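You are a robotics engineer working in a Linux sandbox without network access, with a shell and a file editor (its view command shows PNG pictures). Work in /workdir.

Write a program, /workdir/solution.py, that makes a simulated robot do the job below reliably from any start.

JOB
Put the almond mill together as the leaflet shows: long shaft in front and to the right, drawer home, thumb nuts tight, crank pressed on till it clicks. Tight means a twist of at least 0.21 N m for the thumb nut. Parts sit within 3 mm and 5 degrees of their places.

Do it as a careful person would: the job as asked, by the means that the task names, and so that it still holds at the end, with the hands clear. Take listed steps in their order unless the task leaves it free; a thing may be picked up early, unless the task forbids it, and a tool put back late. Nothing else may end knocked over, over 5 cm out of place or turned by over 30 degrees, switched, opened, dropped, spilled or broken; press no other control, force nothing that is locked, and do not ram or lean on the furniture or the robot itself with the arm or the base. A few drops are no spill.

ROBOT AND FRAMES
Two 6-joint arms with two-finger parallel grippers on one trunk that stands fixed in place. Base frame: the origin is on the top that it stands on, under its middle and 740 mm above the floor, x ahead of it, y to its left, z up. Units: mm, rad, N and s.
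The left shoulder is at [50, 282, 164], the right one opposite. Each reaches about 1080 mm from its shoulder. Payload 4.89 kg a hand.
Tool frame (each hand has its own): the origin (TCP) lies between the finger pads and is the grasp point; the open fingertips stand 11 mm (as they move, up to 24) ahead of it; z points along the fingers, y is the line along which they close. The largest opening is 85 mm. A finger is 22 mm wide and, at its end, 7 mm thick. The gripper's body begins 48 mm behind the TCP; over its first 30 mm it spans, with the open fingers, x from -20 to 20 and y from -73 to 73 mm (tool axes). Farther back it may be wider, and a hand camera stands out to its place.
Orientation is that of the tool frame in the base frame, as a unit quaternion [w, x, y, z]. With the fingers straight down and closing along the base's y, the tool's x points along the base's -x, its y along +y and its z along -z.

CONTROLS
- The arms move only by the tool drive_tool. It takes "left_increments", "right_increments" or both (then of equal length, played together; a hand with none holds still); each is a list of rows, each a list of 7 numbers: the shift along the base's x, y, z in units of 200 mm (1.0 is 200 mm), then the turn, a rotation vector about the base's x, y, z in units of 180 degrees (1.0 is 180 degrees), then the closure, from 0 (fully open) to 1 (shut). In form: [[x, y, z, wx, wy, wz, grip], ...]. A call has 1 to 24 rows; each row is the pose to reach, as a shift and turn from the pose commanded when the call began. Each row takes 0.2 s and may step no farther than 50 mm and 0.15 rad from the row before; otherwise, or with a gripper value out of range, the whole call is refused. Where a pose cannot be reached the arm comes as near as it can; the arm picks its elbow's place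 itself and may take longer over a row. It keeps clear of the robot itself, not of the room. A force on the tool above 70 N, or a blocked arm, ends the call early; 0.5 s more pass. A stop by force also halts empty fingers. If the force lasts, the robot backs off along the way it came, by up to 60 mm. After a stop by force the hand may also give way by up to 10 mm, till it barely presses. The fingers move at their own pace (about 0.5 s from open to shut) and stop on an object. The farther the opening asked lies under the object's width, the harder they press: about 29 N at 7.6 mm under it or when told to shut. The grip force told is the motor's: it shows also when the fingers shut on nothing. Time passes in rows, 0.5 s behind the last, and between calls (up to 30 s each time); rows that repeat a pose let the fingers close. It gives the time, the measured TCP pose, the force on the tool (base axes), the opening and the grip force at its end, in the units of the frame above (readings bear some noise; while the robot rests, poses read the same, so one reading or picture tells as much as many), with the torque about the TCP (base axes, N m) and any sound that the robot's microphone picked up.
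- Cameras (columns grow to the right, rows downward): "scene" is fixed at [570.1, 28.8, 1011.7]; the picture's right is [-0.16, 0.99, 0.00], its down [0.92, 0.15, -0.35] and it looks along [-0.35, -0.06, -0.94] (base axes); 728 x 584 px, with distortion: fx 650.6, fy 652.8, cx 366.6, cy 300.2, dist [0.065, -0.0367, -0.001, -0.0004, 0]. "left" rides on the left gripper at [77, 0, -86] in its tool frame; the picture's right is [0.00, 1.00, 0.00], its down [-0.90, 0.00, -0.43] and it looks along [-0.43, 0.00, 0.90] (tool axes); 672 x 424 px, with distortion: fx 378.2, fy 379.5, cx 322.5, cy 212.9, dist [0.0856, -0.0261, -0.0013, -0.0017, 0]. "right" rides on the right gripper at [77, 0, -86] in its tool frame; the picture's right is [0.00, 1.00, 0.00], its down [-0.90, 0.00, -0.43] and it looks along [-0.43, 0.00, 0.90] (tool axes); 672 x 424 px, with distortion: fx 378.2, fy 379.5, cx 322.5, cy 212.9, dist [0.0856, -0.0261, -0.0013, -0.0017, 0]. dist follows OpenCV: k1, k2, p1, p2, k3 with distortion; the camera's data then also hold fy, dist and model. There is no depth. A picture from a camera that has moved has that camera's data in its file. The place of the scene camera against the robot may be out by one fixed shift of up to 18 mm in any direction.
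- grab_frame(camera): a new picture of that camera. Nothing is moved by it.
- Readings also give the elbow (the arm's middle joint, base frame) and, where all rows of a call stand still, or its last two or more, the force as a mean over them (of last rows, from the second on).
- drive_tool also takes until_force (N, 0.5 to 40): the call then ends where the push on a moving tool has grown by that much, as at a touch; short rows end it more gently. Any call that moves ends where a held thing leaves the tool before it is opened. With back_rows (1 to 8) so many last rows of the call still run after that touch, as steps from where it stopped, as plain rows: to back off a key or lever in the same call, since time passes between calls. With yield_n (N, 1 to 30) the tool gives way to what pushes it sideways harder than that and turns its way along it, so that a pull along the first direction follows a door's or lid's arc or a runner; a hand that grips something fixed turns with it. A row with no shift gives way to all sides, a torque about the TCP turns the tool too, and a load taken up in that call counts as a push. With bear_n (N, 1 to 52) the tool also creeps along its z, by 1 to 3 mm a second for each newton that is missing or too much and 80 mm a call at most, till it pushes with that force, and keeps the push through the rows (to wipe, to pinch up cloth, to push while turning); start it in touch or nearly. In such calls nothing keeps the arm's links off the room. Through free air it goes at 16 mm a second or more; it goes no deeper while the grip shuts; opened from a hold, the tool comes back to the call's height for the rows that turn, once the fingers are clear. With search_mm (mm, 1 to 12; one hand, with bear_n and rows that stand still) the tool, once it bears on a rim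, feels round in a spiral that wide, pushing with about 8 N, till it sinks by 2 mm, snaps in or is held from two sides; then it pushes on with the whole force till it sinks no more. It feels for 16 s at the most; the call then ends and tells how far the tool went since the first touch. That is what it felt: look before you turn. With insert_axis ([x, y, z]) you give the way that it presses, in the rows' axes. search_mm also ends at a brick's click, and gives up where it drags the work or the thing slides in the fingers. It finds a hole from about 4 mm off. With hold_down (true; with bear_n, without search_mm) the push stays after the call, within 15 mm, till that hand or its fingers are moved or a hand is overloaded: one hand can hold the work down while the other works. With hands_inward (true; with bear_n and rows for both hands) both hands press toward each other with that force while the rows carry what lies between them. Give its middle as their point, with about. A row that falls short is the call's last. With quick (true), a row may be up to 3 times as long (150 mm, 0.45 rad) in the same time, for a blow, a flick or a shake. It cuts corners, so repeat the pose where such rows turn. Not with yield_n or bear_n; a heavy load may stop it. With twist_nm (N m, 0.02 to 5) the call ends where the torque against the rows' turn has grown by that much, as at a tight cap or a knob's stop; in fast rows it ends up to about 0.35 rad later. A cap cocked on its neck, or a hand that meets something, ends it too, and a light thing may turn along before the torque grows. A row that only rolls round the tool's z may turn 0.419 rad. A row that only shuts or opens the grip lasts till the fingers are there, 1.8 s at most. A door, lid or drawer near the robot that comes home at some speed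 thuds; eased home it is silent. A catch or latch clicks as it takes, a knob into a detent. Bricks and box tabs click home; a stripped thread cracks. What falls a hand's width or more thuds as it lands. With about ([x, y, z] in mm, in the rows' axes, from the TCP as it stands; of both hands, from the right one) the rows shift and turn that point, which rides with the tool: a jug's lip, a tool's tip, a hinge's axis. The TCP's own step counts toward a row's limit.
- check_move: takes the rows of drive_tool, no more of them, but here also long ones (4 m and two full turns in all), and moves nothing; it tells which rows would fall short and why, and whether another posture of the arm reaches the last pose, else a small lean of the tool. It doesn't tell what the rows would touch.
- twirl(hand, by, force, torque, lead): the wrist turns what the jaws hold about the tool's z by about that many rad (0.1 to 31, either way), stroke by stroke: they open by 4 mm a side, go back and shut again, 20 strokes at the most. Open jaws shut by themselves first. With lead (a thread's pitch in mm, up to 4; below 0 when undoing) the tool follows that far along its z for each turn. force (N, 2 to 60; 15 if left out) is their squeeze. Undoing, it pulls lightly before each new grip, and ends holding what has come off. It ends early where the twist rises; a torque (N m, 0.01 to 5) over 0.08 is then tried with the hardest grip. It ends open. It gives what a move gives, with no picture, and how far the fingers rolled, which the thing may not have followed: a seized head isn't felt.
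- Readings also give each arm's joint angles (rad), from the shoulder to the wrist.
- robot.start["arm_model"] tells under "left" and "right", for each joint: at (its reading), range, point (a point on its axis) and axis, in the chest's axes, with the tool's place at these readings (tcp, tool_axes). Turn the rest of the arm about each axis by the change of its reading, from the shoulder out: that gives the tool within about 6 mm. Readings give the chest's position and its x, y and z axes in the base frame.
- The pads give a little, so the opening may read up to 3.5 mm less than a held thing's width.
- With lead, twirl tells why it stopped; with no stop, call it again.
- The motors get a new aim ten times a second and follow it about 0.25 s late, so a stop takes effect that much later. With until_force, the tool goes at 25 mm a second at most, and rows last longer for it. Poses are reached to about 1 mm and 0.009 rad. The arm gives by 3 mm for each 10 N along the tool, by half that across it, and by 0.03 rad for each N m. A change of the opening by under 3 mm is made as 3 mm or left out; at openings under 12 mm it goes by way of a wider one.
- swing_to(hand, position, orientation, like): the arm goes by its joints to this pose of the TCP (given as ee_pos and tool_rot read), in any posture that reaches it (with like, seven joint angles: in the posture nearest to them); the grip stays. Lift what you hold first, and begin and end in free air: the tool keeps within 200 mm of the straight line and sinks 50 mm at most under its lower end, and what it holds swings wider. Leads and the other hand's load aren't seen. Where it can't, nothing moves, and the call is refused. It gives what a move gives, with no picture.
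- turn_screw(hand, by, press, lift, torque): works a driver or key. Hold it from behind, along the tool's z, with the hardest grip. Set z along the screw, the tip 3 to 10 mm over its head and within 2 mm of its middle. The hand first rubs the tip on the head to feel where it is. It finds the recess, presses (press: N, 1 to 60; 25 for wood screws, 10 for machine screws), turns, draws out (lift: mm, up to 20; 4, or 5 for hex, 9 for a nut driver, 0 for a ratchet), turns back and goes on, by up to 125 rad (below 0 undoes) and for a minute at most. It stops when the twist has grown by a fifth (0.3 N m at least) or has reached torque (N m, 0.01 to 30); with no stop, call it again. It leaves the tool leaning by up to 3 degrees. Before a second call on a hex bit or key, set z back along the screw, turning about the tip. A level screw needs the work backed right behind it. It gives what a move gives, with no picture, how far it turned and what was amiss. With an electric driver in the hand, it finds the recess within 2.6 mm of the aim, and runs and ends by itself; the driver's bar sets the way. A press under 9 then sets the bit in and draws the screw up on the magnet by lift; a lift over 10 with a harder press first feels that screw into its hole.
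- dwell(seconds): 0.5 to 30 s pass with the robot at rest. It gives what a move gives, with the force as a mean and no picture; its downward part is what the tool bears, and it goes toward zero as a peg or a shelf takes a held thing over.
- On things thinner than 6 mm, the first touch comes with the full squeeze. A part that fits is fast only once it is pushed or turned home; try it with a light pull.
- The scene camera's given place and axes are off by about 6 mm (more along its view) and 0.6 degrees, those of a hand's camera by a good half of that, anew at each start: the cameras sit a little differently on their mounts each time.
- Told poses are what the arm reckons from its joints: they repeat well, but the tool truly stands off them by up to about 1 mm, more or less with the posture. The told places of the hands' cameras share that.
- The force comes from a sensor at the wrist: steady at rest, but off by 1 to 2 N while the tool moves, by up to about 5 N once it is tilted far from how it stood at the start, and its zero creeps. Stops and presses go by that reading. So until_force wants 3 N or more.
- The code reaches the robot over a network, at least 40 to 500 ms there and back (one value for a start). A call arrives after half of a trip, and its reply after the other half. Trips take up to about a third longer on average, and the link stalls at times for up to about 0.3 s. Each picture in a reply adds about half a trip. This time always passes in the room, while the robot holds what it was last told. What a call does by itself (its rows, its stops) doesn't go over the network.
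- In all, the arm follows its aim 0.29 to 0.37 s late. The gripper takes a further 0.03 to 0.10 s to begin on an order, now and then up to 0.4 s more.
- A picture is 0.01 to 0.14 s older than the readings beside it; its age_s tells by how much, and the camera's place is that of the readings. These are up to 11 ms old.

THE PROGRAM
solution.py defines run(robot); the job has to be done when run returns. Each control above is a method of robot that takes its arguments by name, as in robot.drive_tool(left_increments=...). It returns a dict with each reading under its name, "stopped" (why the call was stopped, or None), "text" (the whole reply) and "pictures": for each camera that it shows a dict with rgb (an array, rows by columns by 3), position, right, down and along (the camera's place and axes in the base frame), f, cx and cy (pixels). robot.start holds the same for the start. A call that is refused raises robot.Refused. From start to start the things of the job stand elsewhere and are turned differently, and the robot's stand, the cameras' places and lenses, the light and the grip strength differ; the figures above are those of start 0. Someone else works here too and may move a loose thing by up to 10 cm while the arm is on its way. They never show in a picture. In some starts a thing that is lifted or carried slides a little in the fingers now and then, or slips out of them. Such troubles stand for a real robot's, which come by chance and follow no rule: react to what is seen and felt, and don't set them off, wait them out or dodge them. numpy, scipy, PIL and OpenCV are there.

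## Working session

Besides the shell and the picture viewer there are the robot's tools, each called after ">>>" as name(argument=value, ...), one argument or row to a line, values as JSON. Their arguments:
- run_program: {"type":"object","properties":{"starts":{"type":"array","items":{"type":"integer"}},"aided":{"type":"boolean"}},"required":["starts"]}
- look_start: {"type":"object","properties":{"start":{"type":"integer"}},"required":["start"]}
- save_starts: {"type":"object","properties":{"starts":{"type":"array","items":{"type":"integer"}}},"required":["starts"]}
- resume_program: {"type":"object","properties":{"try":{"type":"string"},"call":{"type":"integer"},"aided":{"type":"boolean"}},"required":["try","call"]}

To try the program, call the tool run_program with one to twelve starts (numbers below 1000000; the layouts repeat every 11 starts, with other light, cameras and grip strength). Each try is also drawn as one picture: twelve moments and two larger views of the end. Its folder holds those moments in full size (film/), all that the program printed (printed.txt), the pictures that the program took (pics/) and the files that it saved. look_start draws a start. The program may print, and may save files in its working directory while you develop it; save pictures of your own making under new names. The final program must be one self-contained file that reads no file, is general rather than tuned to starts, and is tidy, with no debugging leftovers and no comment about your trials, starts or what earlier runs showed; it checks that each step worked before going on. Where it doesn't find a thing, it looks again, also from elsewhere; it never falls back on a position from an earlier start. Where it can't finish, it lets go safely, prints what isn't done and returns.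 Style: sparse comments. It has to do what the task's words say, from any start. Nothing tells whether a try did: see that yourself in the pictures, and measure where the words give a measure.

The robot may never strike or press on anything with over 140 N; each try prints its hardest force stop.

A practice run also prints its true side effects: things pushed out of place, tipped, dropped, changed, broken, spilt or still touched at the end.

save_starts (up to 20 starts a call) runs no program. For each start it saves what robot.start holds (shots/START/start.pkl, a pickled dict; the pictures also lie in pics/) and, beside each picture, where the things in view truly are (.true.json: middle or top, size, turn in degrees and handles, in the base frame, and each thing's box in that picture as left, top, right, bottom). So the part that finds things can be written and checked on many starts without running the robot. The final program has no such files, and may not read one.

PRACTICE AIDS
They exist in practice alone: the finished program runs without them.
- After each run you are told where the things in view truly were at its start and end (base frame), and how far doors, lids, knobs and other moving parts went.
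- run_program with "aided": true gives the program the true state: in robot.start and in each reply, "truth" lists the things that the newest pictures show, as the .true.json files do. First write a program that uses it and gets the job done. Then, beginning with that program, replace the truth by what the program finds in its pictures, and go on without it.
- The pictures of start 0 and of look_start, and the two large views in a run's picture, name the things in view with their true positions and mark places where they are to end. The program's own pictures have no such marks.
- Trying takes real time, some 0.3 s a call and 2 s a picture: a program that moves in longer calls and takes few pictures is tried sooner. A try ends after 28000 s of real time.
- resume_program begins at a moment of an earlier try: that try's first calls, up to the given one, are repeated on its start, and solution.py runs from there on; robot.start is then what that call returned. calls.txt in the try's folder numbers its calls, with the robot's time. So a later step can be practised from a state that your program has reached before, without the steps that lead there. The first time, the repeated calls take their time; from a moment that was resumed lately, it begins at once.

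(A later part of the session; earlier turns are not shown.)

View /tmp/m0.png

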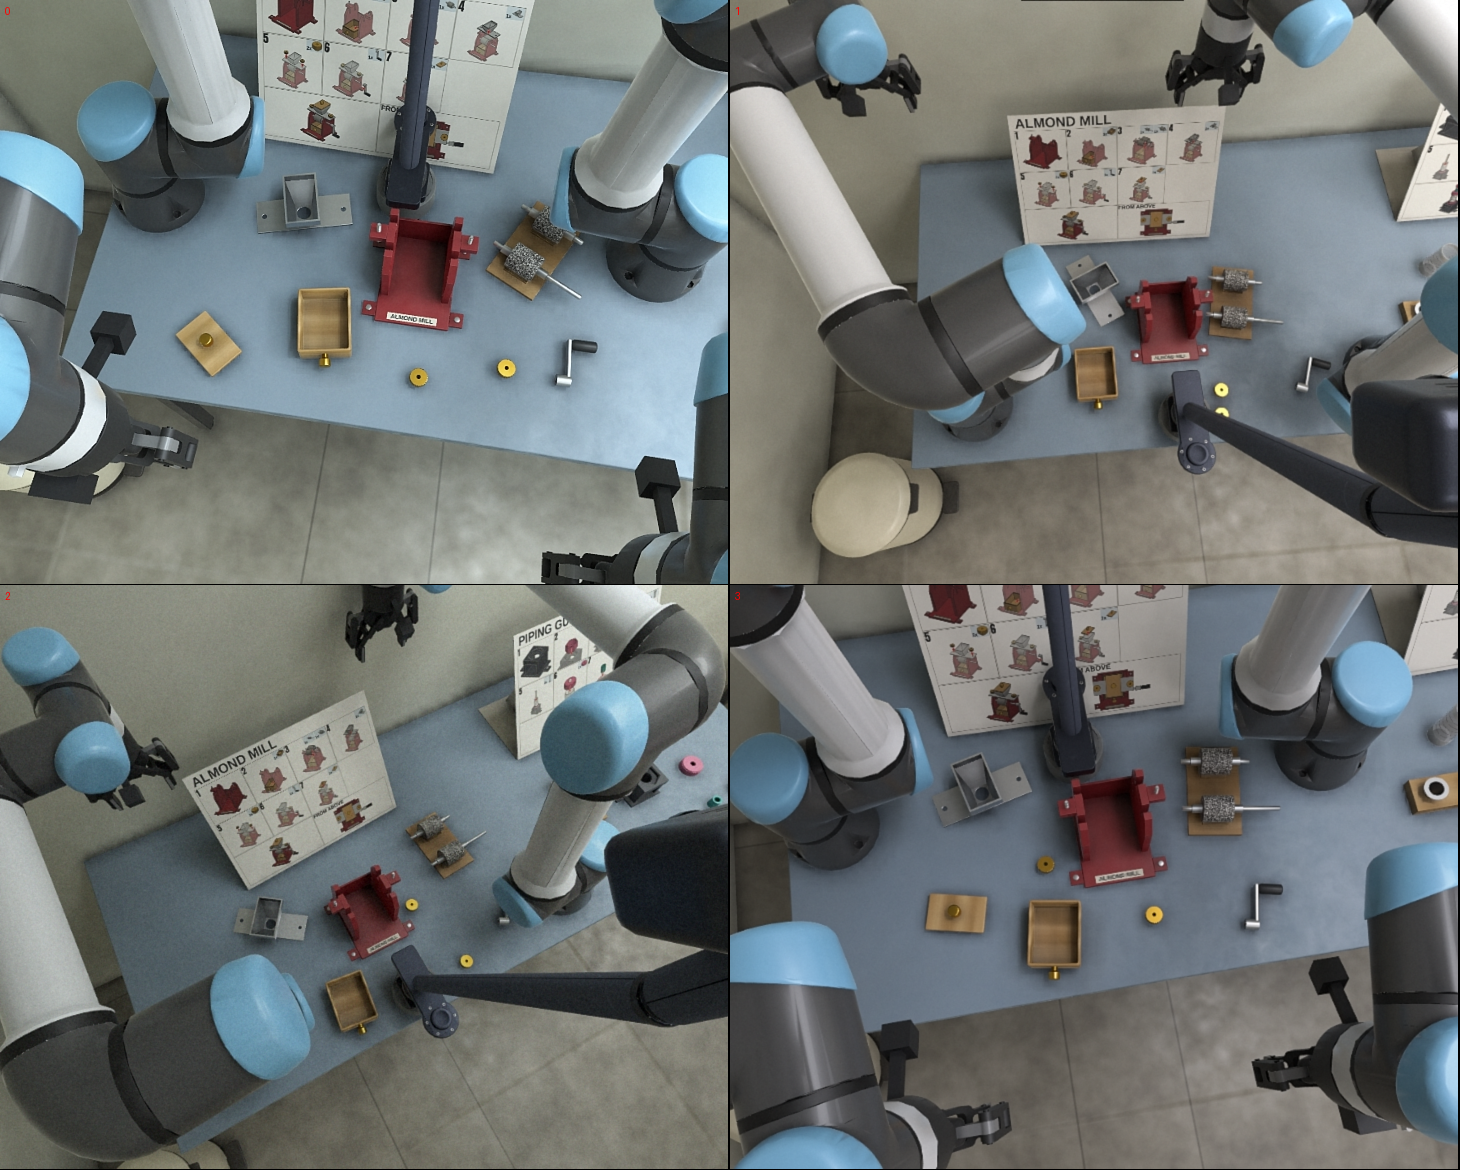

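View /tmp/m1.png

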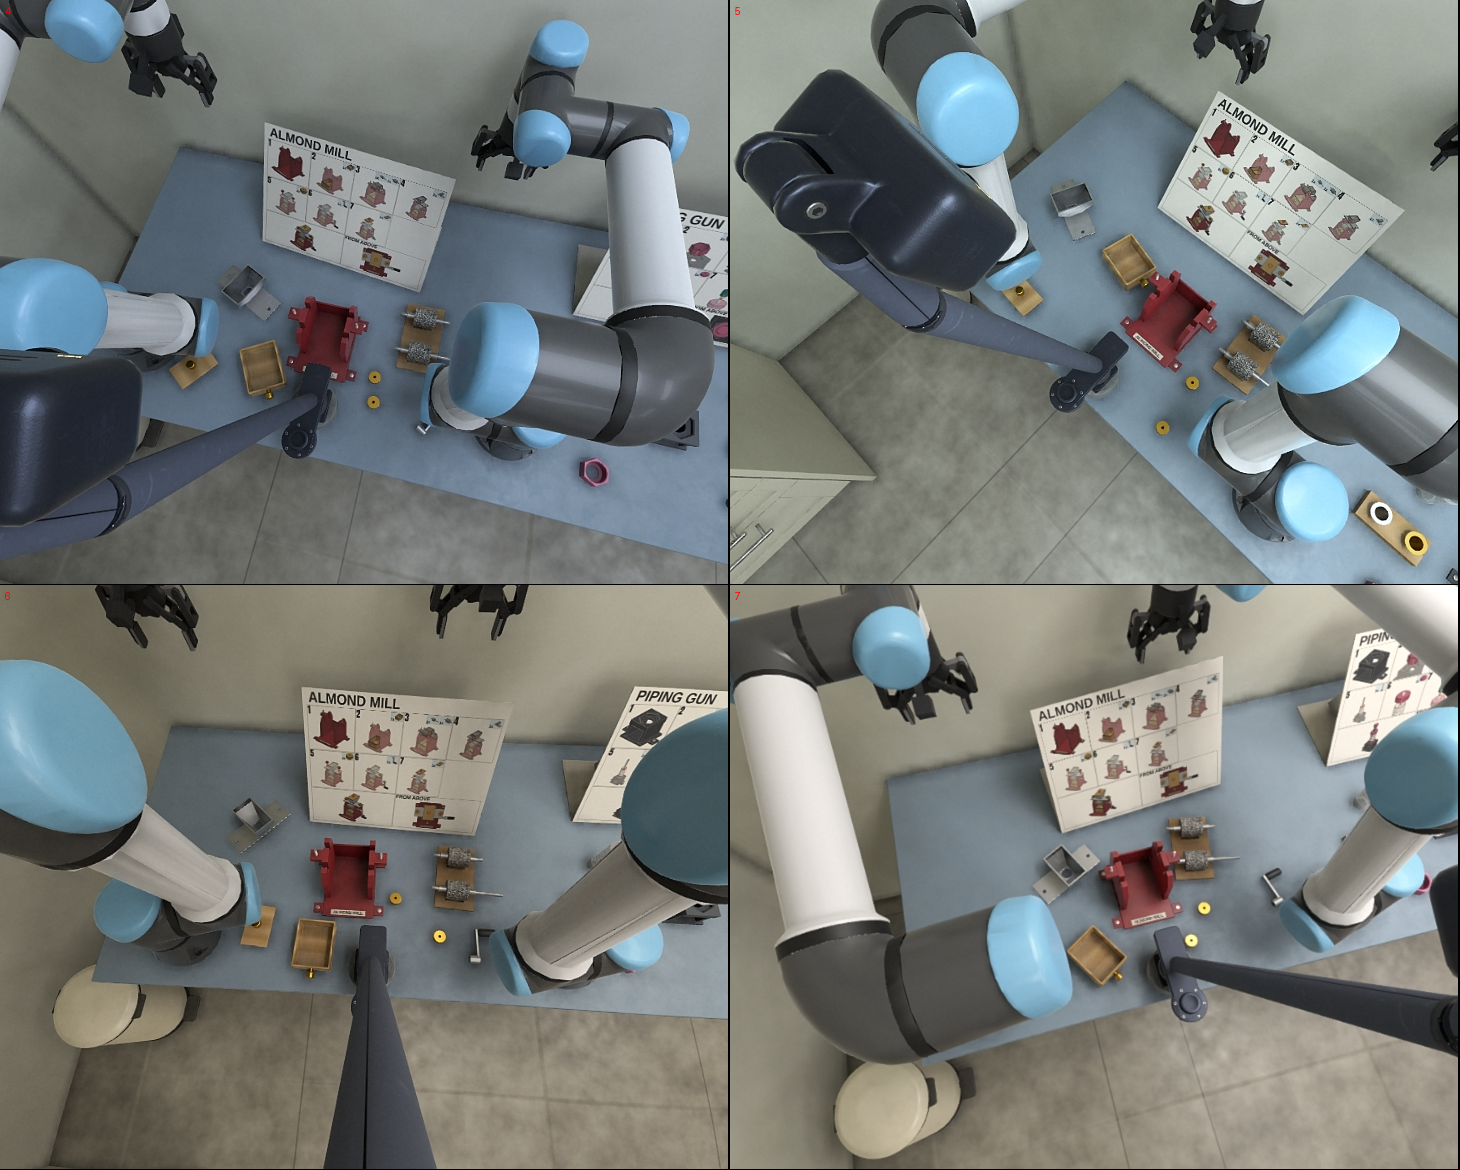

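View /tmp/m2.png

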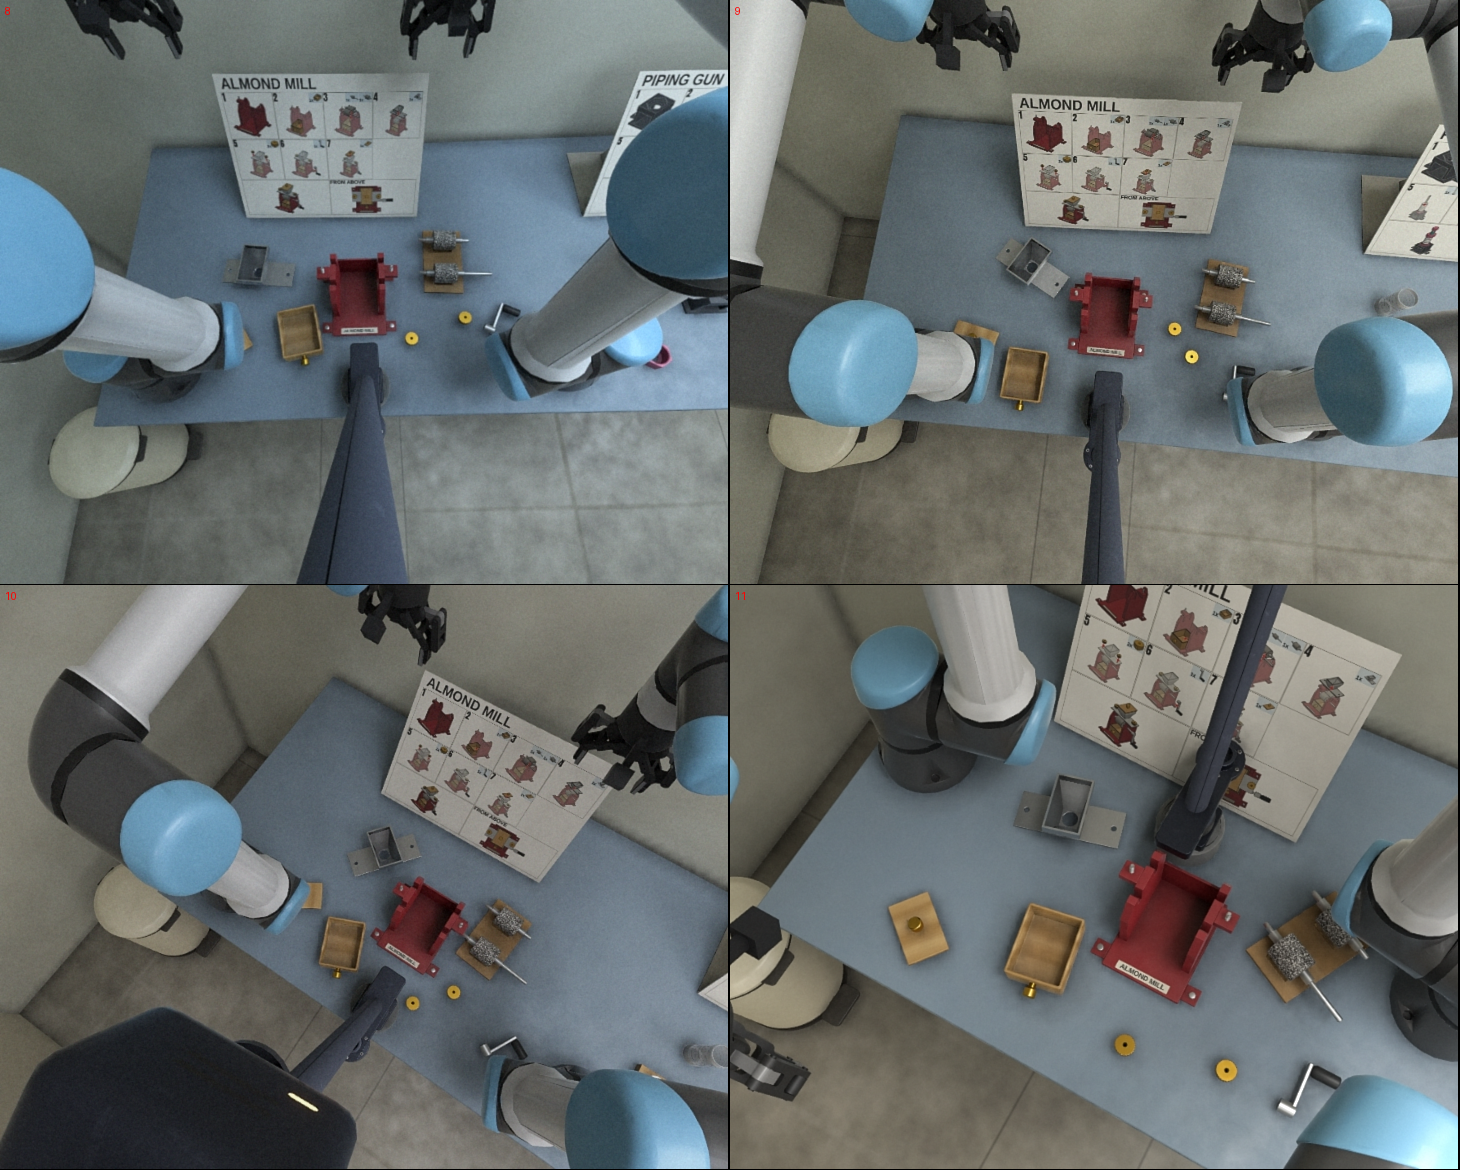

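```bash
mkdir -p /workdir/dev; cd /workdir; cat > solution.py <<'EOF'
import numpy as np, os, sys, json, pickle
from scipy.spatial.transform import Rotation as Rot

def quat(R):
    x,y,z,w=Rot.from_matrix(R).as_quat(); return [float(w),float(x),float(y),float(z)]
def mat(q): return Rot.from_quat([q[1],q[2],q[3],q[0]]).as_matrix()
CAM=np.array([77,0,-86.])
CR=np.array([[0,1,0],[-0.9026,0,-0.4305],[-0.4305,0,0.9026]]).T
def look(campos,target,up):
    a=np.array(target,float)-campos; a/=np.linalg.norm(a)
    r=np.cross(a,up); r/=np.linalg.norm(r); d=np.cross(a,r)
    R=np.c_[r,d,a]@CR.T
    R=Rot.from_matrix(R).as_matrix()
    return np.array(campos)-R@CAM,R
def run(robot):
    print(os.getcwd(), sys.version, os.path.exists('/workdir/dev'), os.listdir('.'))
    print([m for m in dir(robot) if not m.startswith('_')])
    print(json.dumps(robot.start.get('truth')))
    def go(h,p,R):
        try:
            r=robot.swing_to(hand=h,position=[float(v) for v in p],orientation=quat(R))
            print(r['text']); return True
        except robot.Refused as e:
            print('refused',e); return False
    r=robot.drive_tool(left_increments=[[0,0,0.2,0,0,0,0],[0,0,0.4,0,0,0,0]],right_increments=[[0,0,0.2,0,0,0,0],[0,0,0.4,0,0,0,0]])
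    print(r['text']); print(r.keys(), r['pictures'].keys())
    r=robot.check_move(right_increments=[[-2,0,-1.5,0,0,0,0]]); print(r)
    for y,zc,zt,xc,xt in [(70,330,140,270,490),(170,310,190,360,520),(70,310,190,360,520),(-30,310,190,360,520),(150,260,70,330,460),(0,260,70,330,460)]:
        p,R=look(np.array([xc,y,zc],float),[xt,y,zt],[0,0,1])
        print(p)
        if go('right',p,R):
            r=robot.grab_frame(camera='right'); print(r.keys())
    print(json.dumps(r.get('truth')))
EOF
```

```text
(no output)
```

>>> run_program(
  starts=[8],
  aided=true,
)

```text
start 8: the program ran to its end; ended at 17 s after 14 calls; force stops 0; side effects: none; picture: runs/003_start8/film.png
truly, at the start (base frame, mm): flour drawer middle [110.0, 135.0, 21.0], turned -79.0 degrees; short shaft roller middle [332.0, -192.0, 30.0], turned -2.0 degrees; long shaft roller middle [247.0, -210.0, 30.0], turned 13.0 degrees; mill hopper middle [274.0, 242.0, 28.0], turned 84.0 degrees; hopper lid middle [100.0, 297.0, 17.0], turned 31.0 degrees; thumb nut middle [147.0, -224.0, 9.0], turned -22.0 degrees; thumb nut middle [103.0, -103.0, 9.0], turned 102.0 degrees; mill crank middle [140.0, -305.0, 9.0], turned -26.0 degrees; leaflet middle [515.0, 70.0, 133.0], turned -91.0 degrees; roller rest middle [290.0, -189.0, 7.0], turned -93.0 degrees
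truly, at the end (base frame, mm): flour drawer middle [110.0, 135.0, 21.0], turned -79.0 degrees; short shaft roller middle [332.0, -192.0, 30.0], turned -2.0 degrees; long shaft roller middle [247.0, -210.0, 30.0], turned 13.0 degrees; mill hopper middle [274.0, 242.0, 28.0], turned 84.0 degrees; hopper lid middle [100.0, 297.0, 17.0], turned 31.0 degrees; thumb nut middle [147.0, -224.0, 9.0], turned -22.0 degrees; thumb nut middle [103.0, -103.0, 9.0], turned 102.0 degrees; mill crank middle [140.0, -305.0, 9.0], turned -26.0 degrees; leaflet middle [515.0, 70.0, 133.0], turned -91.0 degrees; roller rest middle [290.0, -189.0, 7.0], turned -93.0 degrees
98, 0.871]
right_elbow: [165.1, -153.9, 479.1]
chest position: [-0.0, 0.2, 164.2]
chest axes: [[1.0, 0.0001, 0.0], [-0.0001, 1.0, 0.0], [0.0, 0.0, 1.0]]
head pan, tilt: [-0.028, 1.215]
dict_keys(['stopped', 'text', 'taken', 'truth', 'pictures'])
[365.74725015   0.         150.24056256]
time_s: 16.6
left_ee_pos: [502.3, 334.6, 446.0]
left_tool_rot: [0.0, 0.0, 1.0, 0.0]
left_contact_force: [0.3, 0.0, -0.3]
left_wrist_torque: [-0.01, 0.04, -0.01]
left_gripper_width: 85.2
left_finger_force: 0.0
left_joint angles: [-0.112, -0.113, 0.0, 1.422, 1.307, 1.571, -0.112]
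left_elbow: [12.9, 407.9, 586.1]
right_ee_pos: [366.0, -0.1, 150.3]
right_tool_rot: [-0.001, 0.867, -0.001, 0.498]
right_contact_force: [0.2, -0.7, 0.1]
right_wrist_torque: [-0.02, 0.07, 0.09]
right_gripper_width: 85.2
right_finger_force: 0.1
right_joint angles: [1.028, 0.386, 0.0, 1.778, -0.253, -2.402, 0.698]
right_elbow: [136.0, -280.0, 557.9]
chest position: [-0.0, -0.0, 164.2]
chest axes: [[1.0, -0.0001, 0.0], [0.0001, 1.0, 0.0], [0.0, 0.0, 1.0]]
head pan, tilt: [-0.028, 1.215]
dict_keys(['stopped', 'text', 'taken', 'truth', 'pictures'])
[{"name": "flour drawer", "centre": [110.0, 135.0, 21.0], "size": [82.0, 124.0, 42.0], "yaw": -79.0, "tilt": 0, "foot_top_z": [0.0, 42.0]}, {"name": "short shaft roller", "centre": [332.0, -192.0, 30.0], "size": [44.0, 44.0, 116.0], "yaw": -2.0, "tilt": 90, "foot_top_z": [8.0, 52.0]}, {"name": "long shaft roller", "centre": [247.0, -210.0, 30.0], "size": [44.0, 44.0, 162.0], "yaw": 13.0, "tilt": 90, "foot_top_z": [8.0, 52.0]}, {"name": "mill hopper", "centre": [274.0, 242.0, 28.0], "size": [162.0, 90.0, 56.0], "yaw": 84.0, "tilt": 0, "foot_top_z": [0.0, 56.0]}, {"name": "hopper lid", "centre": [100.0, 297.0, 17.0], "size": [60.0, 94.0, 34.0], "yaw": 31.0, "tilt": 0, "foot_top_z": [0.0, 34.0]}, {"name": "thumb nut", "centre": [147.0, -224.0, 9.0], "size": [28.0, 28.0, 17.0], "yaw": -22.0, "tilt": 0, "foot_top_z": [0.0, 17.0]}, {"name": "thumb nut", "centre": [103.0, -103.0, 9.0], "size": [28.0, 28.0, 17.0], "yaw": 102.0, "tilt": 0, "foot_top_z": [0.0, 17.0]}, {"name": "mill crank", "centre": [140.0, -305.0, 9.0], "size": [78.0, 18.0, 60.0], "yaw": -26.0, "tilt": 90, "foot_top_z": [0.0, 18.0]}, {"name": "leaflet", "centre": [515.0, 70.0, 133.0], "size": [420.0, 193.0, 265.0], "yaw": -91.0, "tilt": 0, "foot_top_z": [0.0, 265.0]}, {"name":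 "roller rest", "centre": [290.0, -189.0, 7.0], "size": [90.0, 160.0, 13.0], "yaw": -93.0, "tilt": 0, "foot_top_z": [0.0, 14.0]}]
```

```bash
cd /workdir/runs/003_start8; ls -R . | head -60; cut -c1-900 printed.txt | head -80; cat calls.txt | cut -c1-200
```

```text
.:
calls.txt
film
film.png
pics
printed.txt
solution.py

./film:
00_0s.png
01_0s.png
02_7s.png
03_7s.png
04_7s.png
05_7s.png
06_12s.png
07_12s.png
08_12s.png
09_12s.png
10_17s.png
11_17s.png

./pics:
000_left.json
000_left.png
000_right.json
000_right.png
000_scene.json
000_scene.png
005_right.json
005_right.png
007_right.json
007_right.png
009_right.json
009_right.png
012_right.json
012_right.png
014_right.json
014_right.png
016_right.json
016_right.png
/workdir/runs/003_start8 3.13.15 (main, Aug  5 2026, 12:25:43) [GCC 15.3.0] True ['.link', 'solution.py', 'printed.txt', 'pics']
['Refused', 'start']
[{"name": "flour drawer", "centre": [110.0, 135.0, 21.0], "size": [82.0, 124.0, 42.0], "yaw": -79.0, "tilt": 0, "foot_top_z": [0.0, 42.0]}, {"name": "short shaft roller", "centre": [332.0, -192.0, 30.0], "size": [44.0, 44.0, 116.0], "yaw": -2.0, "tilt": 90, "foot_top_z": [8.0, 52.0]}, {"name": "long shaft roller", "centre": [247.0, -210.0, 30.0], "size": [44.0, 44.0, 162.0], "yaw": 13.0, "tilt": 90, "foot_top_z": [8.0, 52.0]}, {"name": "mill hopper", "centre": [274.0, 242.0, 28.0], "size": [162.0, 90.0, 56.0], "yaw": 84.0, "tilt": 0, "foot_top_z": [0.0, 56.0]}, {"name": "hopper lid", "centre": [100.0, 297.0, 17.0], "size": [60.0, 94.0, 34.0], "yaw": 31.0, "tilt": 0, "foot_top_z": [0.0, 34.0]}, {"name": "thumb nut", "centre": [147.0, -224.0, 9.0], "size": [28.0, 28.0, 17.0], "yaw": -22.0, "tilt": 0, "foot_top_z": [0.0, 17.0]}, {"name": "thumb nut", "centre": [103.0, -103.0, 9.0], "size": 
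time_s: 1.2
left_ee_pos: [502.4, 334.7, 446.1]
left_tool_rot: [0.001, 0.0, 1.0, 0.0]
left_contact_force: [0.3, 0.2, -0.1]
left_wrist_torque: [-0.04, 0.05, -0.01]
left_gripper_width: 85.2
left_finger_force: 0.1
left_joint angles: [-0.112, -0.115, 0.0, 1.424, 1.311, 1.571, -0.112]
left_elbow: [11.9, 407.9, 586.1]
right_ee_pos: [540.3, -149.2, 407.3]
right_tool_rot: [0.001, 0.001, 1.0, 0.001]
right_contact_force: [-0.4, -0.1, -0.5]
right_wrist_torque: [0.01, -0.04, -0.02]
right_gripper_width: 85.2
right_finger_force: 0.1
right_joint angles: [0.267, 0.112, 0.0, 1.299, 1.414, 1.569, 0.269]
right_elbow: [103.8, -400.9, 586.0]
left joints allow a turn about the tool's z of: [2.793, -3.142]
right joints allow a turn about the tool's z of: [2.793, -3.316]
chest position: [-0.0, 0.1, 164.2]
chest axes: [[1.0, 0.0, 0.0], [0.0, 1.0, 0.0], [0.0, 0.0, 1.0]]
head pan, tilt: [-0.028, 1.215]
dict_keys(['stopped', 'text', 'time_s', 'left_ee_pos', 'left_tool_rot', 'left_contact_force', 'left_wrist_torque', 'left_gripper_width', 'left_finger_force', 'left_joint angles', 'left_elbow', 'right_ee_pos', 'right_tool_rot', 'right_contact_force', 'right_wrist_torque', 'right_gripper_width', 'right_finger_force', 'right_joint angles', 'right_elbow', "left joints allow a turn about the tool's z of", "right joints allow a turn about the tool's z of", 'chest position', 'chest axes', 'head pan, tilt', 'truth', 'pictures']) dict_keys([])
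{'stopped': None, 'text': 'every row is in reach', 'every row is in reach': '', 'truth': [{'name': 'flour drawer', 'centre': [110.0, 135.0, 21.0], 'size': [82.0, 124.0, 42.0], 'yaw': -79.0, 'tilt': 0, 'foot_top_z': [0.0, 42.0]}, {'name': 'short shaft roller', 'centre': [332.0, -192.0, 30.0], 'size': [44.0, 44.0, 116.0], 'yaw': -2.0, 'tilt': 90, 'foot_top_z': [8.0, 52.0]}, {'name': 'long shaft roller', 'centre': [247.0, -210.0, 30.0], 'size': [44.0, 44.0, 162.0], 'yaw': 13.0, 'tilt': 90, 'foot_top_z': [8.0, 52.0]}, {'name': 'mill hopper', 'centre': [274.0, 242.0, 28.0], 'size': [162.0, 90.0, 56.0], 'yaw': 84.0, 'tilt': 0, 'foot_top_z': [0.0, 56.0]}, {'name': 'hopper lid', 'centre': [100.0, 297.0, 17.0], 'size': [60.0, 94.0, 34.0], 'yaw': 31.0, 'tilt': 0, 'foot_top_z': [0.0, 34.0]}, {'name': 'thumb nut', 'centre': [147.0, -224.0, 9.0], 'size': [28.0, 28.0, 17.0], 'yaw': -22.0, 'tilt': 0, '
[332.60659818  70.         233.018487  ]
time_s: 7.2
left_ee_pos: [502.3, 334.8, 445.9]
left_tool_rot: [0.0, 0.0, 1.0, 0.0]
left_contact_force: [0.3, 0.0, -0.1]
left_wrist_torque: [0.0, 0.04, 0.0]
left_gripper_width: 85.2
left_finger_force: 0.0
left_joint angles: [-0.112, -0.113, 0.0, 1.422, 1.307, 1.571, -0.112]
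left_elbow: [13.0, 408.0, 586.0]
right_ee_pos: [332.3, 70.7, 232.6]
right_tool_rot: [-0.002, 0.795, 0.002, 0.606]
right_contact_force: [0.8, -0.9, 0.7]
right_wrist_torque: [-0.02, 0.18, 0.13]
right_gripper_width: 85.2
right_finger_force: 0.0
right_joint angles: [1.215, 0.442, 0.0, 1.585, -0.208, -2.695, 0.613]
right_elbow: [117.0, -246.9, 547.9]
chest position: [-0.0, 0.1, 164.2]
chest axes: [[1.0, 0.0, 0.0], [0.0, 1.0, 0.0], [0.0, 0.0, 1.0]]
head pan, tilt: [-0.028, 1.215]
dict_keys(['stopped', 'text', 'taken', 'truth', 'pictures'])
[429.13077205 170.         217.55576623]
time_s: 8.9
left_ee_pos: [502.4, 335.0, 446.0]
left_tool_rot: [0.0, 0.0, 1.0, 0.0]
left_contact_force: [0.3, 0.1, 0.0]
left_wrist_torque: [-0.02, 0.04, 0.0]
left_gripper_width: 85.2
left_finger_force: 0.1
left_joint angles: [-0.112, -0.113, 0.0, 1.422, 1.307, 1.571, -0.112]
left_elbow: [13.0, 408.0, 586.0]
right_ee_pos: [429.1, 170.4, 217.4]
right_tool_rot: [0.002, 0.774, -0.001, 0.633]
right_contact_force: [0.6, -1.2, 0.5]
right_wrist_torque: [-0.06, 0.15, 0.2]
right_gripper_width: 85.2
right_finger_force: 0.0
right_joint angles: [1.127, 0.679, 0.0, 1.253, -0.082, -2.662, 0.398]
right_elbow: [168.0, -176.1, 495.0]
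chest position: [-0.0, 0.1, 164.2]
chest axes: [[1.0, 0.0, 0.0], [0.0, 1.0, 0.0], [0.0, 0.0, 1.0]]
head pan, tilt: [-0.028, 1.215]
dict_keys(['stopped', 'text', 'taken', 'truth', 'pictures'])
[429.13077205  70.         217.55576623]
time_s: 10.7
left_ee_pos: [502.3, 334.7, 446.0]
left_tool_rot: [0.0, 0.0, 1.0, 0.0]
left_contact_force: [0.5, 0.5, -0.1]
left_wrist_torque: [-0.08, 0.07, -0.01]
left_gripper_width: 85.2
left_finger_force: 0.1
left_joint angles: [-0.112, -0.115, 0.0, 1.422, 1.307, 1.571, -0.112]
1 1.2 s drive_tool
2 1.4 s check_move
3 7.2 s swing_to
4 7.5 s grab_frame
5 8.9 s swing_to
6 9.2 s grab_frame
7 10.7 s swing_to
8 10.9 s grab_frame
9 12.4 s swing_to
10 12.6 s grab_frame
11 14.7 s swing_to
12 14.9 s grab_frame
13 16.6 s swing_to
14 16.8 s grab_frame
```

View /workdir/runs/003_start8/film.png

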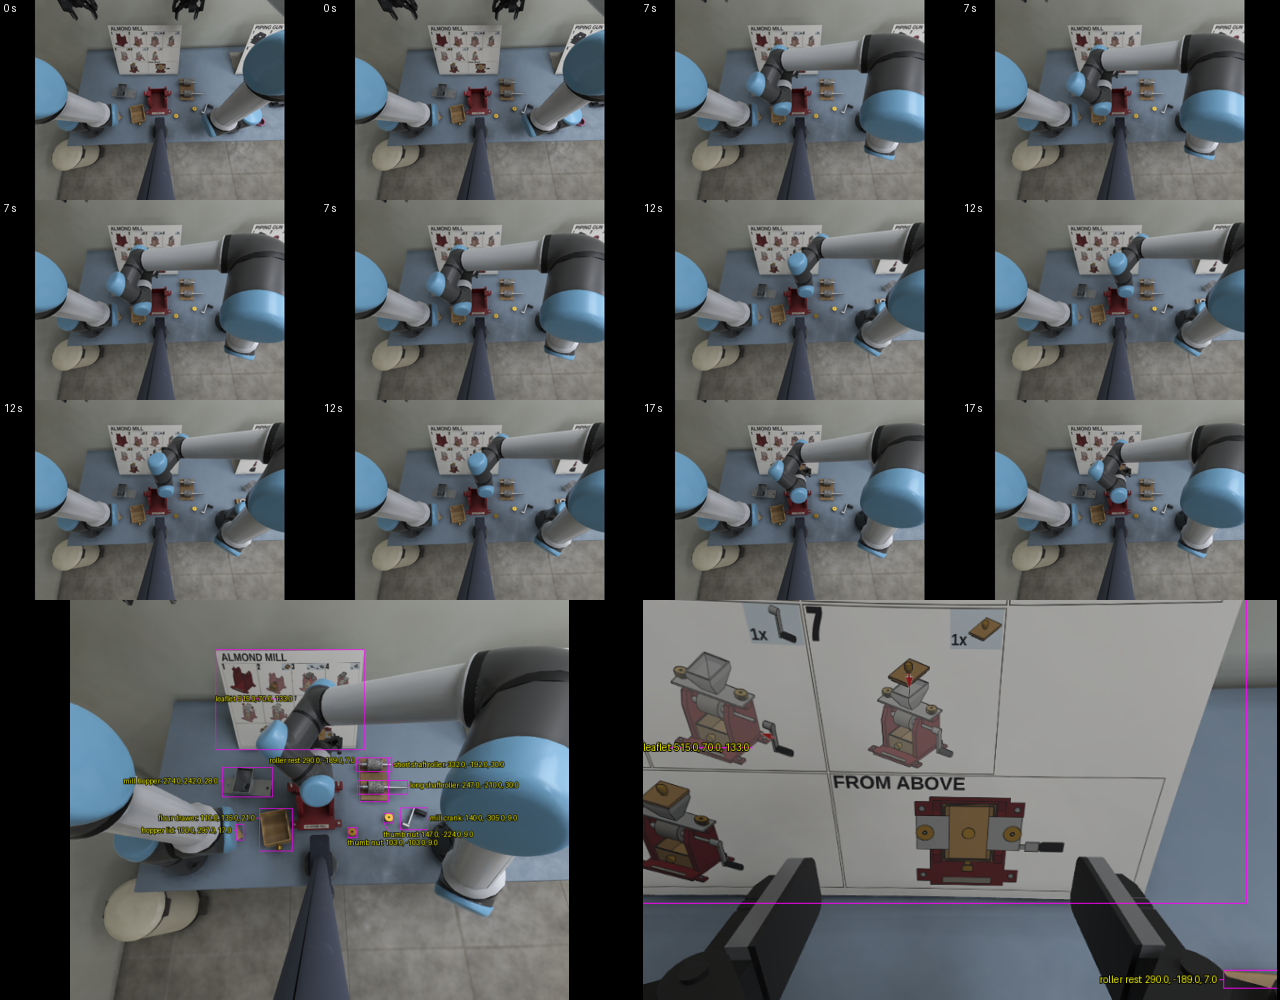

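```bash
cd /workdir/runs/003_start8/pics; python3 -c "
from PIL import Image
W=Image.new('RGB',(1344,1272))
for i,n in enumerate(['005','007','009','012','014','016']):
    W.paste(Image.open(n+'_right.png'),((i%2)*672,(i//2)*424))
W.save('/tmp/a.png')
"
```

```text
(no output)
```

View /tmp/a.png

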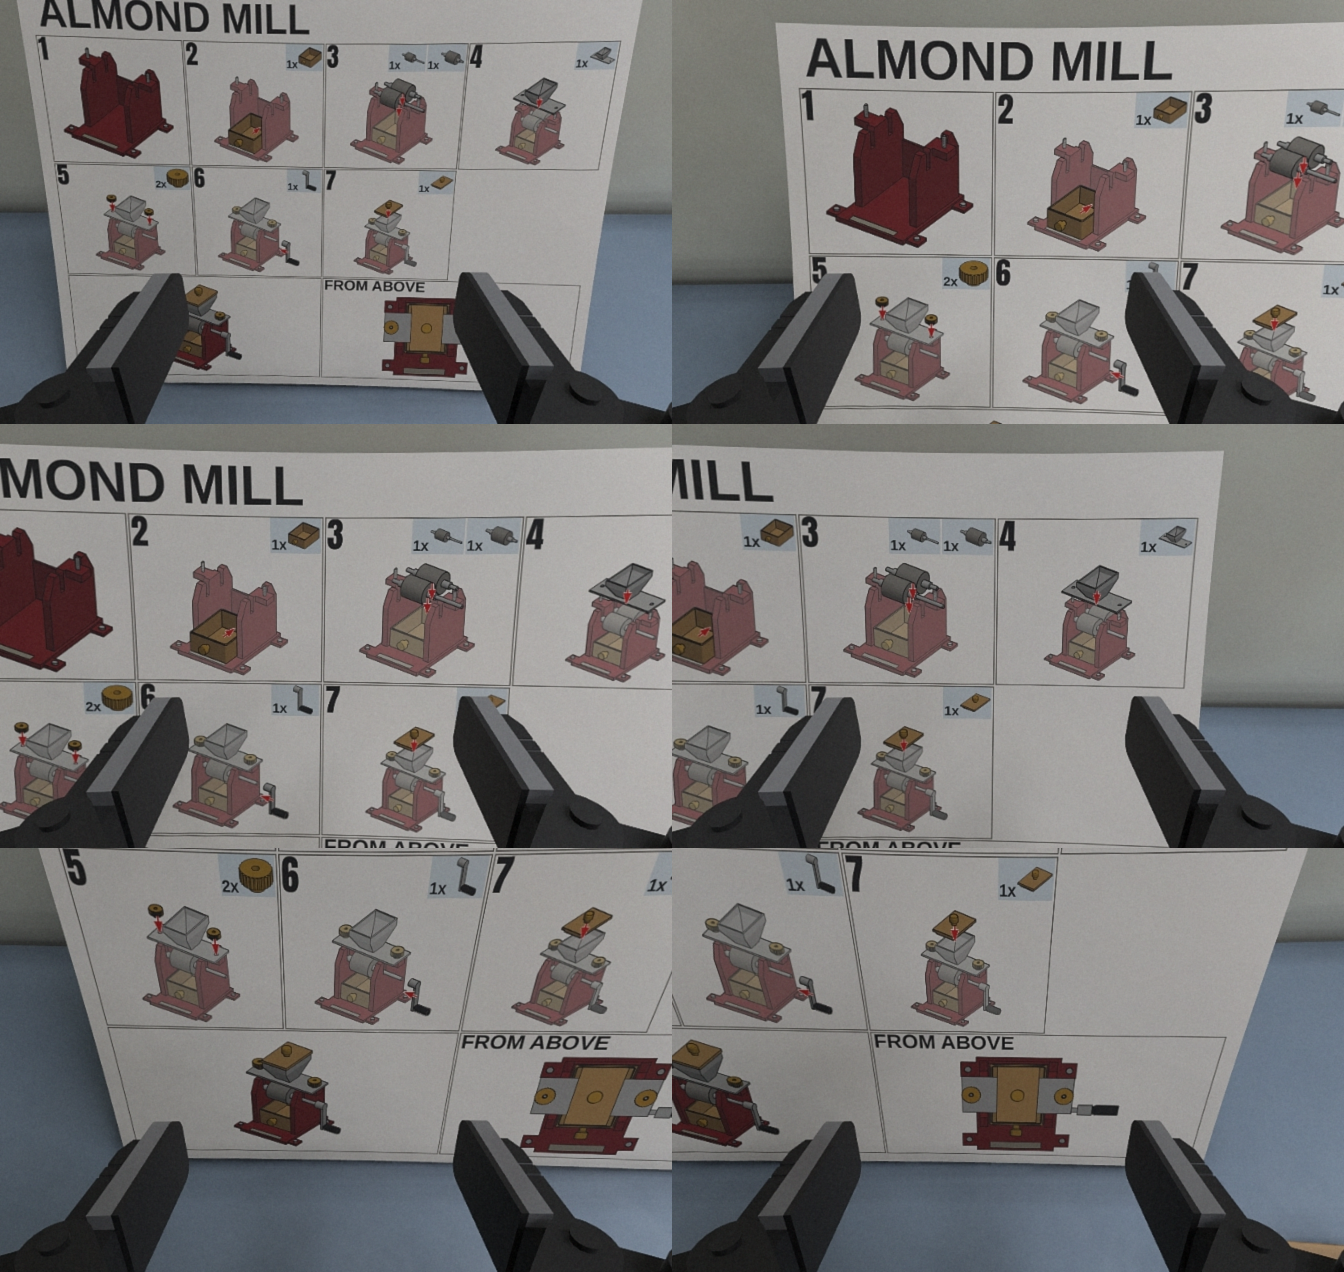

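```bash
cd /workdir; cat > dev/kin.py <<'EOF'
import numpy as np
from scipy.spatial.transform import Rotation as Rot
Z=np.array([0,0,1.])
SIDE={'left':-1,'right':1}
LO=np.array([-2.96706,-1.65806,0.03491,-1.15192,-2.96706,-3.05433]); HI=np.array([2.96706,1.95477,2.86234,4.76475,2.96706,3.05433])
def quat(R):
    x,y,z,w=Rot.from_matrix(R).as_quat(); return [float(w),float(x),float(y),float(z)]
def mat(q): return Rot.from_quat([q[1],q[2],q[3],q[0]]).as_matrix()
def rot(v): return Rot.from_rotvec(v).as_matrix()
def rz(a): return rot([0,0,a])
DOWN=np.diag([-1.,1,-1])
CAM=np.array([77,0,-86.])
CR=Rot.from_matrix(np.array([[0,1,0],[-0.9026,0,-0.4305],[-0.4305,0,0.9026]]).T).as_matrix()
def look(campos,target,up):
    campos=np.array(campos,float)
    a=np.array(target,float)-campos; a/=np.linalg.norm(a)
    r=np.cross(a,up); r/=np.linalg.norm(r); d=np.cross(a,r)
    R=np.c_[r,d,a]@CR.T
    return campos-R@CAM,R
def fk(h,q):
    s=SIDE[h]; B=np.array([60,-420.*s,164]); th=s*q[0]
    u=np.array([np.cos(th),np.sin(th),0]); v=np.array([-np.sin(th),np.cos(th),0])
    e=B+425*(np.sin(q[1])*u+np.cos(q[1])*Z)+s*7*v
    w1=e+392*(np.sin(q[1]+q[2])*u+np.cos(q[1]+q[2])*Z)
    w2=w1+s*127*v
    ph=q[1]+q[2]-q[3]
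    a=np.cos(ph)*u-np.sin(ph)*Z; d=-np.sin(ph)*u-np.cos(ph)*Z
    t=np.cos(q[4])*s*v+np.sin(q[4])*d
    x0=-a; y0=np.cross(t,x0); g=s*q[5]
    x=np.cos(g)*x0+np.sin(g)*y0
    R=np.c_[x,np.cross(t,x),t]
    return w2+100*a+242*t,R
def ik(h,p,R):
    s=SIDE[h]; B=np.array([60,-420.*s,164]); t=R[:,2]
    w=p-242*t-B; r=np.hypot(w[0],w[1]); out=[]
    if r<134: return out
    for sh in (1,-1):
        rho=sh*np.sqrt(r*r-134**2); th=np.arctan2(w[1],w[0])-np.arctan2(s*134,rho); th=(th+np.pi)%(2*np.pi)-np.pi
        u=np.array([np.cos(th),np.sin(th),0]); v=np.array([-np.sin(th),np.cos(th),0])
        for wr in (1,-1):
            q4=wr*np.arccos(np.clip(s*t@v,-1,1))
            ph=np.arctan2(-wr*t@u,-wr*t[2])
            a=np.cos(ph)*u-np.sin(ph)*Z
            X=rho-100*np.cos(ph); Y=w[2]+100*np.sin(ph)
            c=(X*X+Y*Y-425**2-392**2)/(2*425*392)
            if abs(c)>1: continue
            q2=np.arccos(c); q1=np.arctan2(X,Y)-np.arctan2(392*np.sin(q2),425+392*c)
            q3=(q1+q2-ph-LO[3])%(2*np.pi)+LO[3]
            q5=s*np.arctan2(R[:,0]@np.cross(t,-a),R[:,0]@-a)
            q=np.array([s*th,q1,q2,q3,q4,q5])
            if np.all(q>=LO) and np.all(q<=HI): out.append(q)
    return out
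def q6(r,h): return np.delete(np.array(r[h+'_joint angles']),2)
def q7(q): return [float(v) for v in np.insert(q,2,0)]
EOF
python3 -c "
import sys; sys.path.insert(0,'dev')
from kin import *
np.set_printoptions(precision=3,suppress=True)
for h,q in [('right',[1.215, 0.442, 1.585, -0.208, -2.695, 0.613]),('right',[1.028, 0.386, 1.778, -0.253, -2.402, 0.698]),('left',[-0.466, -0.176, 1.602, 1.424, 1.569, -0.468])]:
    p,R=fk(h,q); print(p,np.array(quat(R))); print(ik(h,p,R))
"
cat > solution.py <<'EOF'
import sys; sys.path.insert(0,'/workdir/dev')
from kin import *
def run(robot):
    def go(h,p,R):
        sols=[q for q in ik(h,p,R)]
        try:
            kw={}
            if sols:
                q=max(sols,key=lambda q:(q[4]>0)*10+q[1]); kw['like']=q7(q)
            r=robot.swing_to(hand=h,position=[float(v) for v in p],orientation=quat(R),**kw)
            print('ok',r['stopped'],np.round(p),r[h+'_joint angles']); return True
        except robot.Refused as e:
            print('refused',np.round(p),e); return False
    def shot(h,c,t,up):
        p,R=look(c,t,up)
        if go(h,p,R): robot.grab_frame(camera=h)
    M=np.array([135,42,60.])
    shot('right',M+[30,0,280],M,[-1,0,0])
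    shot('right',M+[60,0,220],M,[0,0,1])
    shot('right',M+[170,0,170],M,[0,0,1])
    shot('right',M+[230,0,120],M,[0,0,1])
    shot('right',M+[160,-130,140],M,[0,0,1])
    shot('right',M+[40,-160,200],M,[0,0,1])
    shot('right',[400,-50,300],[0,0,250],[0,0,1])
    shot('right',[400,-50,300],[0,0,100],[0,0,1])
    shot('right',[500,-100,450],[0,0,450],[0,0,1])
    shot('right',[500,-100,350],[60,420,250],[0,0,1])
    for t in ([267,-94,20],[314,-273,17],[61,-168,28]):
        t=np.array(t,float)
        shot('right',t+[100,30,170],t,[0,0,1])
        shot('right',t+[160,60,130],t,[0,0,1])
    go('right',np.array([520,-250,380.]),DOWN)
    shot('left',M+[160,130,140],M,[0,0,1])
    shot('left',M+[70,130,200],M,[0,0,1])
    for t in ([119,228,30],[259,302,9],[285,195,9]):
        t=np.array(t,float)
        shot('left',t+[100,-30,150],t,[0,0,1])
        shot('left',t+[140,0,130],t,[0,0,1])
        shot('left',t+[60,-120,130],t,[0,0,1])
        shot('left',t+[110,100,130],t,[0,0,1])
EOF
```

```text
[332.092  70.287 232.294] [-0.001  0.796  0.003  0.606]
[array([ 1.215,  0.468,  2.082,  3.456,  2.695, -2.529]), array([ 1.215,  0.442,  1.585, -0.208, -2.695,  0.613])]
[366.043   0.649 150.183] [-0.001  0.867 -0.001  0.498]
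[array([ 1.028,  0.389,  2.292,  3.406,  2.402, -2.444]), array([ 1.028,  0.386,  1.778, -0.253, -2.402,  0.698])]
[489.366 485.467 396.797] [-0.     0.001  1.    -0.001]
[array([-0.466, -0.176,  1.602,  1.424,  1.569, -0.468]), array([-0.466,  0.305,  1.088,  4.533, -1.569,  2.674])]
```

>>> run_program(
  starts=[0],
)

```text
start 0: the program ran to its end; ended at 58 s after 60 calls; force stops 1, the hardest at 70 N; side effects: none; picture: runs/004_start0/film.png
truly, at the start (base frame, mm): flour drawer middle [267.0, -94.0, 21.0], turned 100.0 degrees; short shaft roller middle [34.0, 247.0, 30.0], turned 153.0 degrees; long shaft roller middle [119.0, 228.0, 30.0], turned 167.0 degrees; mill hopper middle [61.0, -168.0, 28.0], turned 105.0 degrees; hopper lid middle [314.0, -273.0, 17.0], turned 142.0 degrees; thumb nut middle [320.0, 62.0, 9.0], turned 126.0 degrees; thumb nut middle [285.0, 195.0, 9.0], turned 103.0 degrees; mill crank middle [259.0, 302.0, 9.0], turned -179.0 degrees
truly, at the end (base frame, mm): flour drawer middle [267.0, -94.0, 21.0], turned 100.0 degrees; short shaft roller middle [34.0, 247.0, 30.0], turned 153.0 degrees; long shaft roller middle [119.0, 228.0, 30.0], turned 167.0 degrees; mill hopper middle [61.0, -168.0, 28.0], turned 105.0 degrees; hopper lid middle [314.0, -273.0, 17.0], turned 142.0 degrees; thumb nut middle [320.0, 62.0, 9.0], turned 126.0 degrees; thumb nut middle [285.0, 195.0, 9.0], turned 103.0 degrees; mill crank middle [259.0, 302.0, 9.0], turned -179.0 degrees; roller rest middle [71.0, 227.0, 7.0], turned 62.0 degrees; nozzle block middle [175.0, 610.0, 11.0], turned 90.0 degrees
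ok None [185.  42. 226.] [0.815, 0.099, 0.0, 1.768, 1.47, 1.183, 0.738]
ok None [197.  42. 165.] [0.756, 0.229, 0.0, 1.81, 1.48, 1.107, 0.623]
ok None [250.  42. 129.] [0.62, 0.6, 0.0, 1.546, 0.986, 0.995, 0.232]
ok None [282.  42. 100.] [0.576, 0.857, 0.0, 1.353, 0.684, 0.991, 0.023]
ok None [238. -42. 111.] [0.241, 0.365, 0.0, 2.145, 1.187, 0.663, 0.197]
refused [164. -74. 154.] it found no way there; nothing moved
ok None [295. -37. 254.] [0.422, 0.707, 0.0, 1.447, 0.215, 1.054, -0.19]
ok None [316. -39. 222.] [0.393, 0.618, 0.0, 1.447, 0.51, 1.056, 0.009]
ok None [391. -78. 418.] [0.284, 0.698, 0.0, 1.098, -0.265, 1.14, -0.22]
ok None [432. -20. 302.] [0.168, 0.654, 0.0, 1.41, -0.051, 0.611, -0.461]
ok None [338. -73.  79.] [0.492, 0.579, 0.0, 1.606, 1.197, 1.401, 0.11]
ok None [363. -58.  57.] [0.508, 0.899, 0.0, 1.281, 0.817, 1.428, 0.035]
ok None [ 385. -252.   76.] [0.171, 0.475, 0.0, 1.791, 1.274, 1.669, -0.068]
ok None [ 410. -237.   54.] [0.222, 0.794, 0.0, 1.504, 0.935, 1.705, -0.028]
ok None [ 132. -147.   87.] [0.572, 0.18, 0.0, 2.194, 1.393, 1.333, 0.155]
ok None [ 157. -132.   65.] [0.585, 0.538, 0.0, 1.972, 1.152, 1.351, 0.047]
ok None [ 520. -250.  380.] [0.075, -0.045, 0.0, 1.529, 1.484, 1.566, 0.073]
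ok None [238. 126. 111.] [0.023, 0.304, 0.0, 2.241, 1.169, 0.871, 0.129]
ok None [186. 137. 152.] [-0.18, -0.473, 0.0, 2.585, 1.244, 0.808, 0.529]
ok None [184. 209.  71.] [0.375, 0.241, 0.0, 2.203, 1.388, 1.499, 0.044]
ok None [200. 228.  61.] [0.15, 0.375, 0.0, 2.203, 1.312, 1.428, 0.044]
ok stopped (left hand): the force on the tool passed its limit at 70 N (the readings are from after the stop); the commanded pose is now the measured one [154. 159.  60.] [0.611, 0.456, 0.0, 2.042, 1.255, 1.648, -0.023]
ok None [183. 286.  63.] [-0.548, 0.182, 0.0, 2.539, 1.429, 1.386, 0.056]
ok None [324. 283.  50.] [0.134, 0.436, 0.0, 1.983, 1.368, 1.709, -0.079]
ok None [340. 302.  40.] [-0.03, 0.59, 0.0, 1.89, 1.215, 1.602, -0.007]
ok None [294. 233.  39.] [0.602, 0.565, 0.0, 1.932, 1.297, 2.051, -0.178]
ok None [323. 360.  42.] [-0.527, 0.485, 0.0, 2.122, 1.314, 1.365, 0.063]
ok None [350. 176.  50.] [0.323, 0.564, 0.0, 1.758, 1.267, 1.546, 0.014]
ok None [366. 195.  40.] [0.164, 0.684, 0.0, 1.703, 1.124, 1.414, 0.052]
ok None [320. 126.  39.] [0.724, 0.735, 0.0, 1.599, 1.105, 1.934, -0.126]
ok None [349. 253.  42.] [-0.272, 0.51, 0.0, 2.079, 1.316, 1.124, 0.133]
```

```bash
cd /workdir; cat > dev/mont.py <<'EOF'
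import sys,glob,os
from PIL import Image, ImageDraw
def mont(files,out,cols=2,crop=None,scale=1):
    ims=[Image.open(f).convert('RGB') if isinstance(f,str) else f for f in files]
    if crop: ims=[i.crop(crop) for i in ims]
    if scale!=1: ims=[i.resize((int(i.width*scale),int(i.height*scale)),Image.LANCZOS) for i in ims]
    w=max(i.width for i in ims); h=max(i.height for i in ims)
    W=Image.new('RGB',(w*cols,h*((len(ims)+cols-1)//cols)))
    for k,(i,f) in enumerate(zip(ims,files)):
        if isinstance(f,str): ImageDraw.Draw(i).text((3,3),os.path.basename(f),fill=(255,255,0))
        W.paste(i,((k%cols)*w,(k//cols)*h))
    W.save(out)
if __name__=='__main__':
    run=sys.argv[1]; fs=sorted(f for f in glob.glob(f'/workdir/runs/{run}*/pics/*.png') if not os.path.basename(f).startswith('000'))
    idx=eval(sys.argv[2]); kw=eval(sys.argv[3]) if len(sys.argv)>3 else {}
    mont([fs[i] for i in idx],kw.pop('out','/tmp/a.png'),**kw); print(len(fs))
EOF
python3 dev/mont.py 004 '[0,1,2,3,4,15]'; python3 dev/mont.py 004 '[5,6,7,8]' "dict(out='/tmp/b.png')"
```

```text
29
29
```

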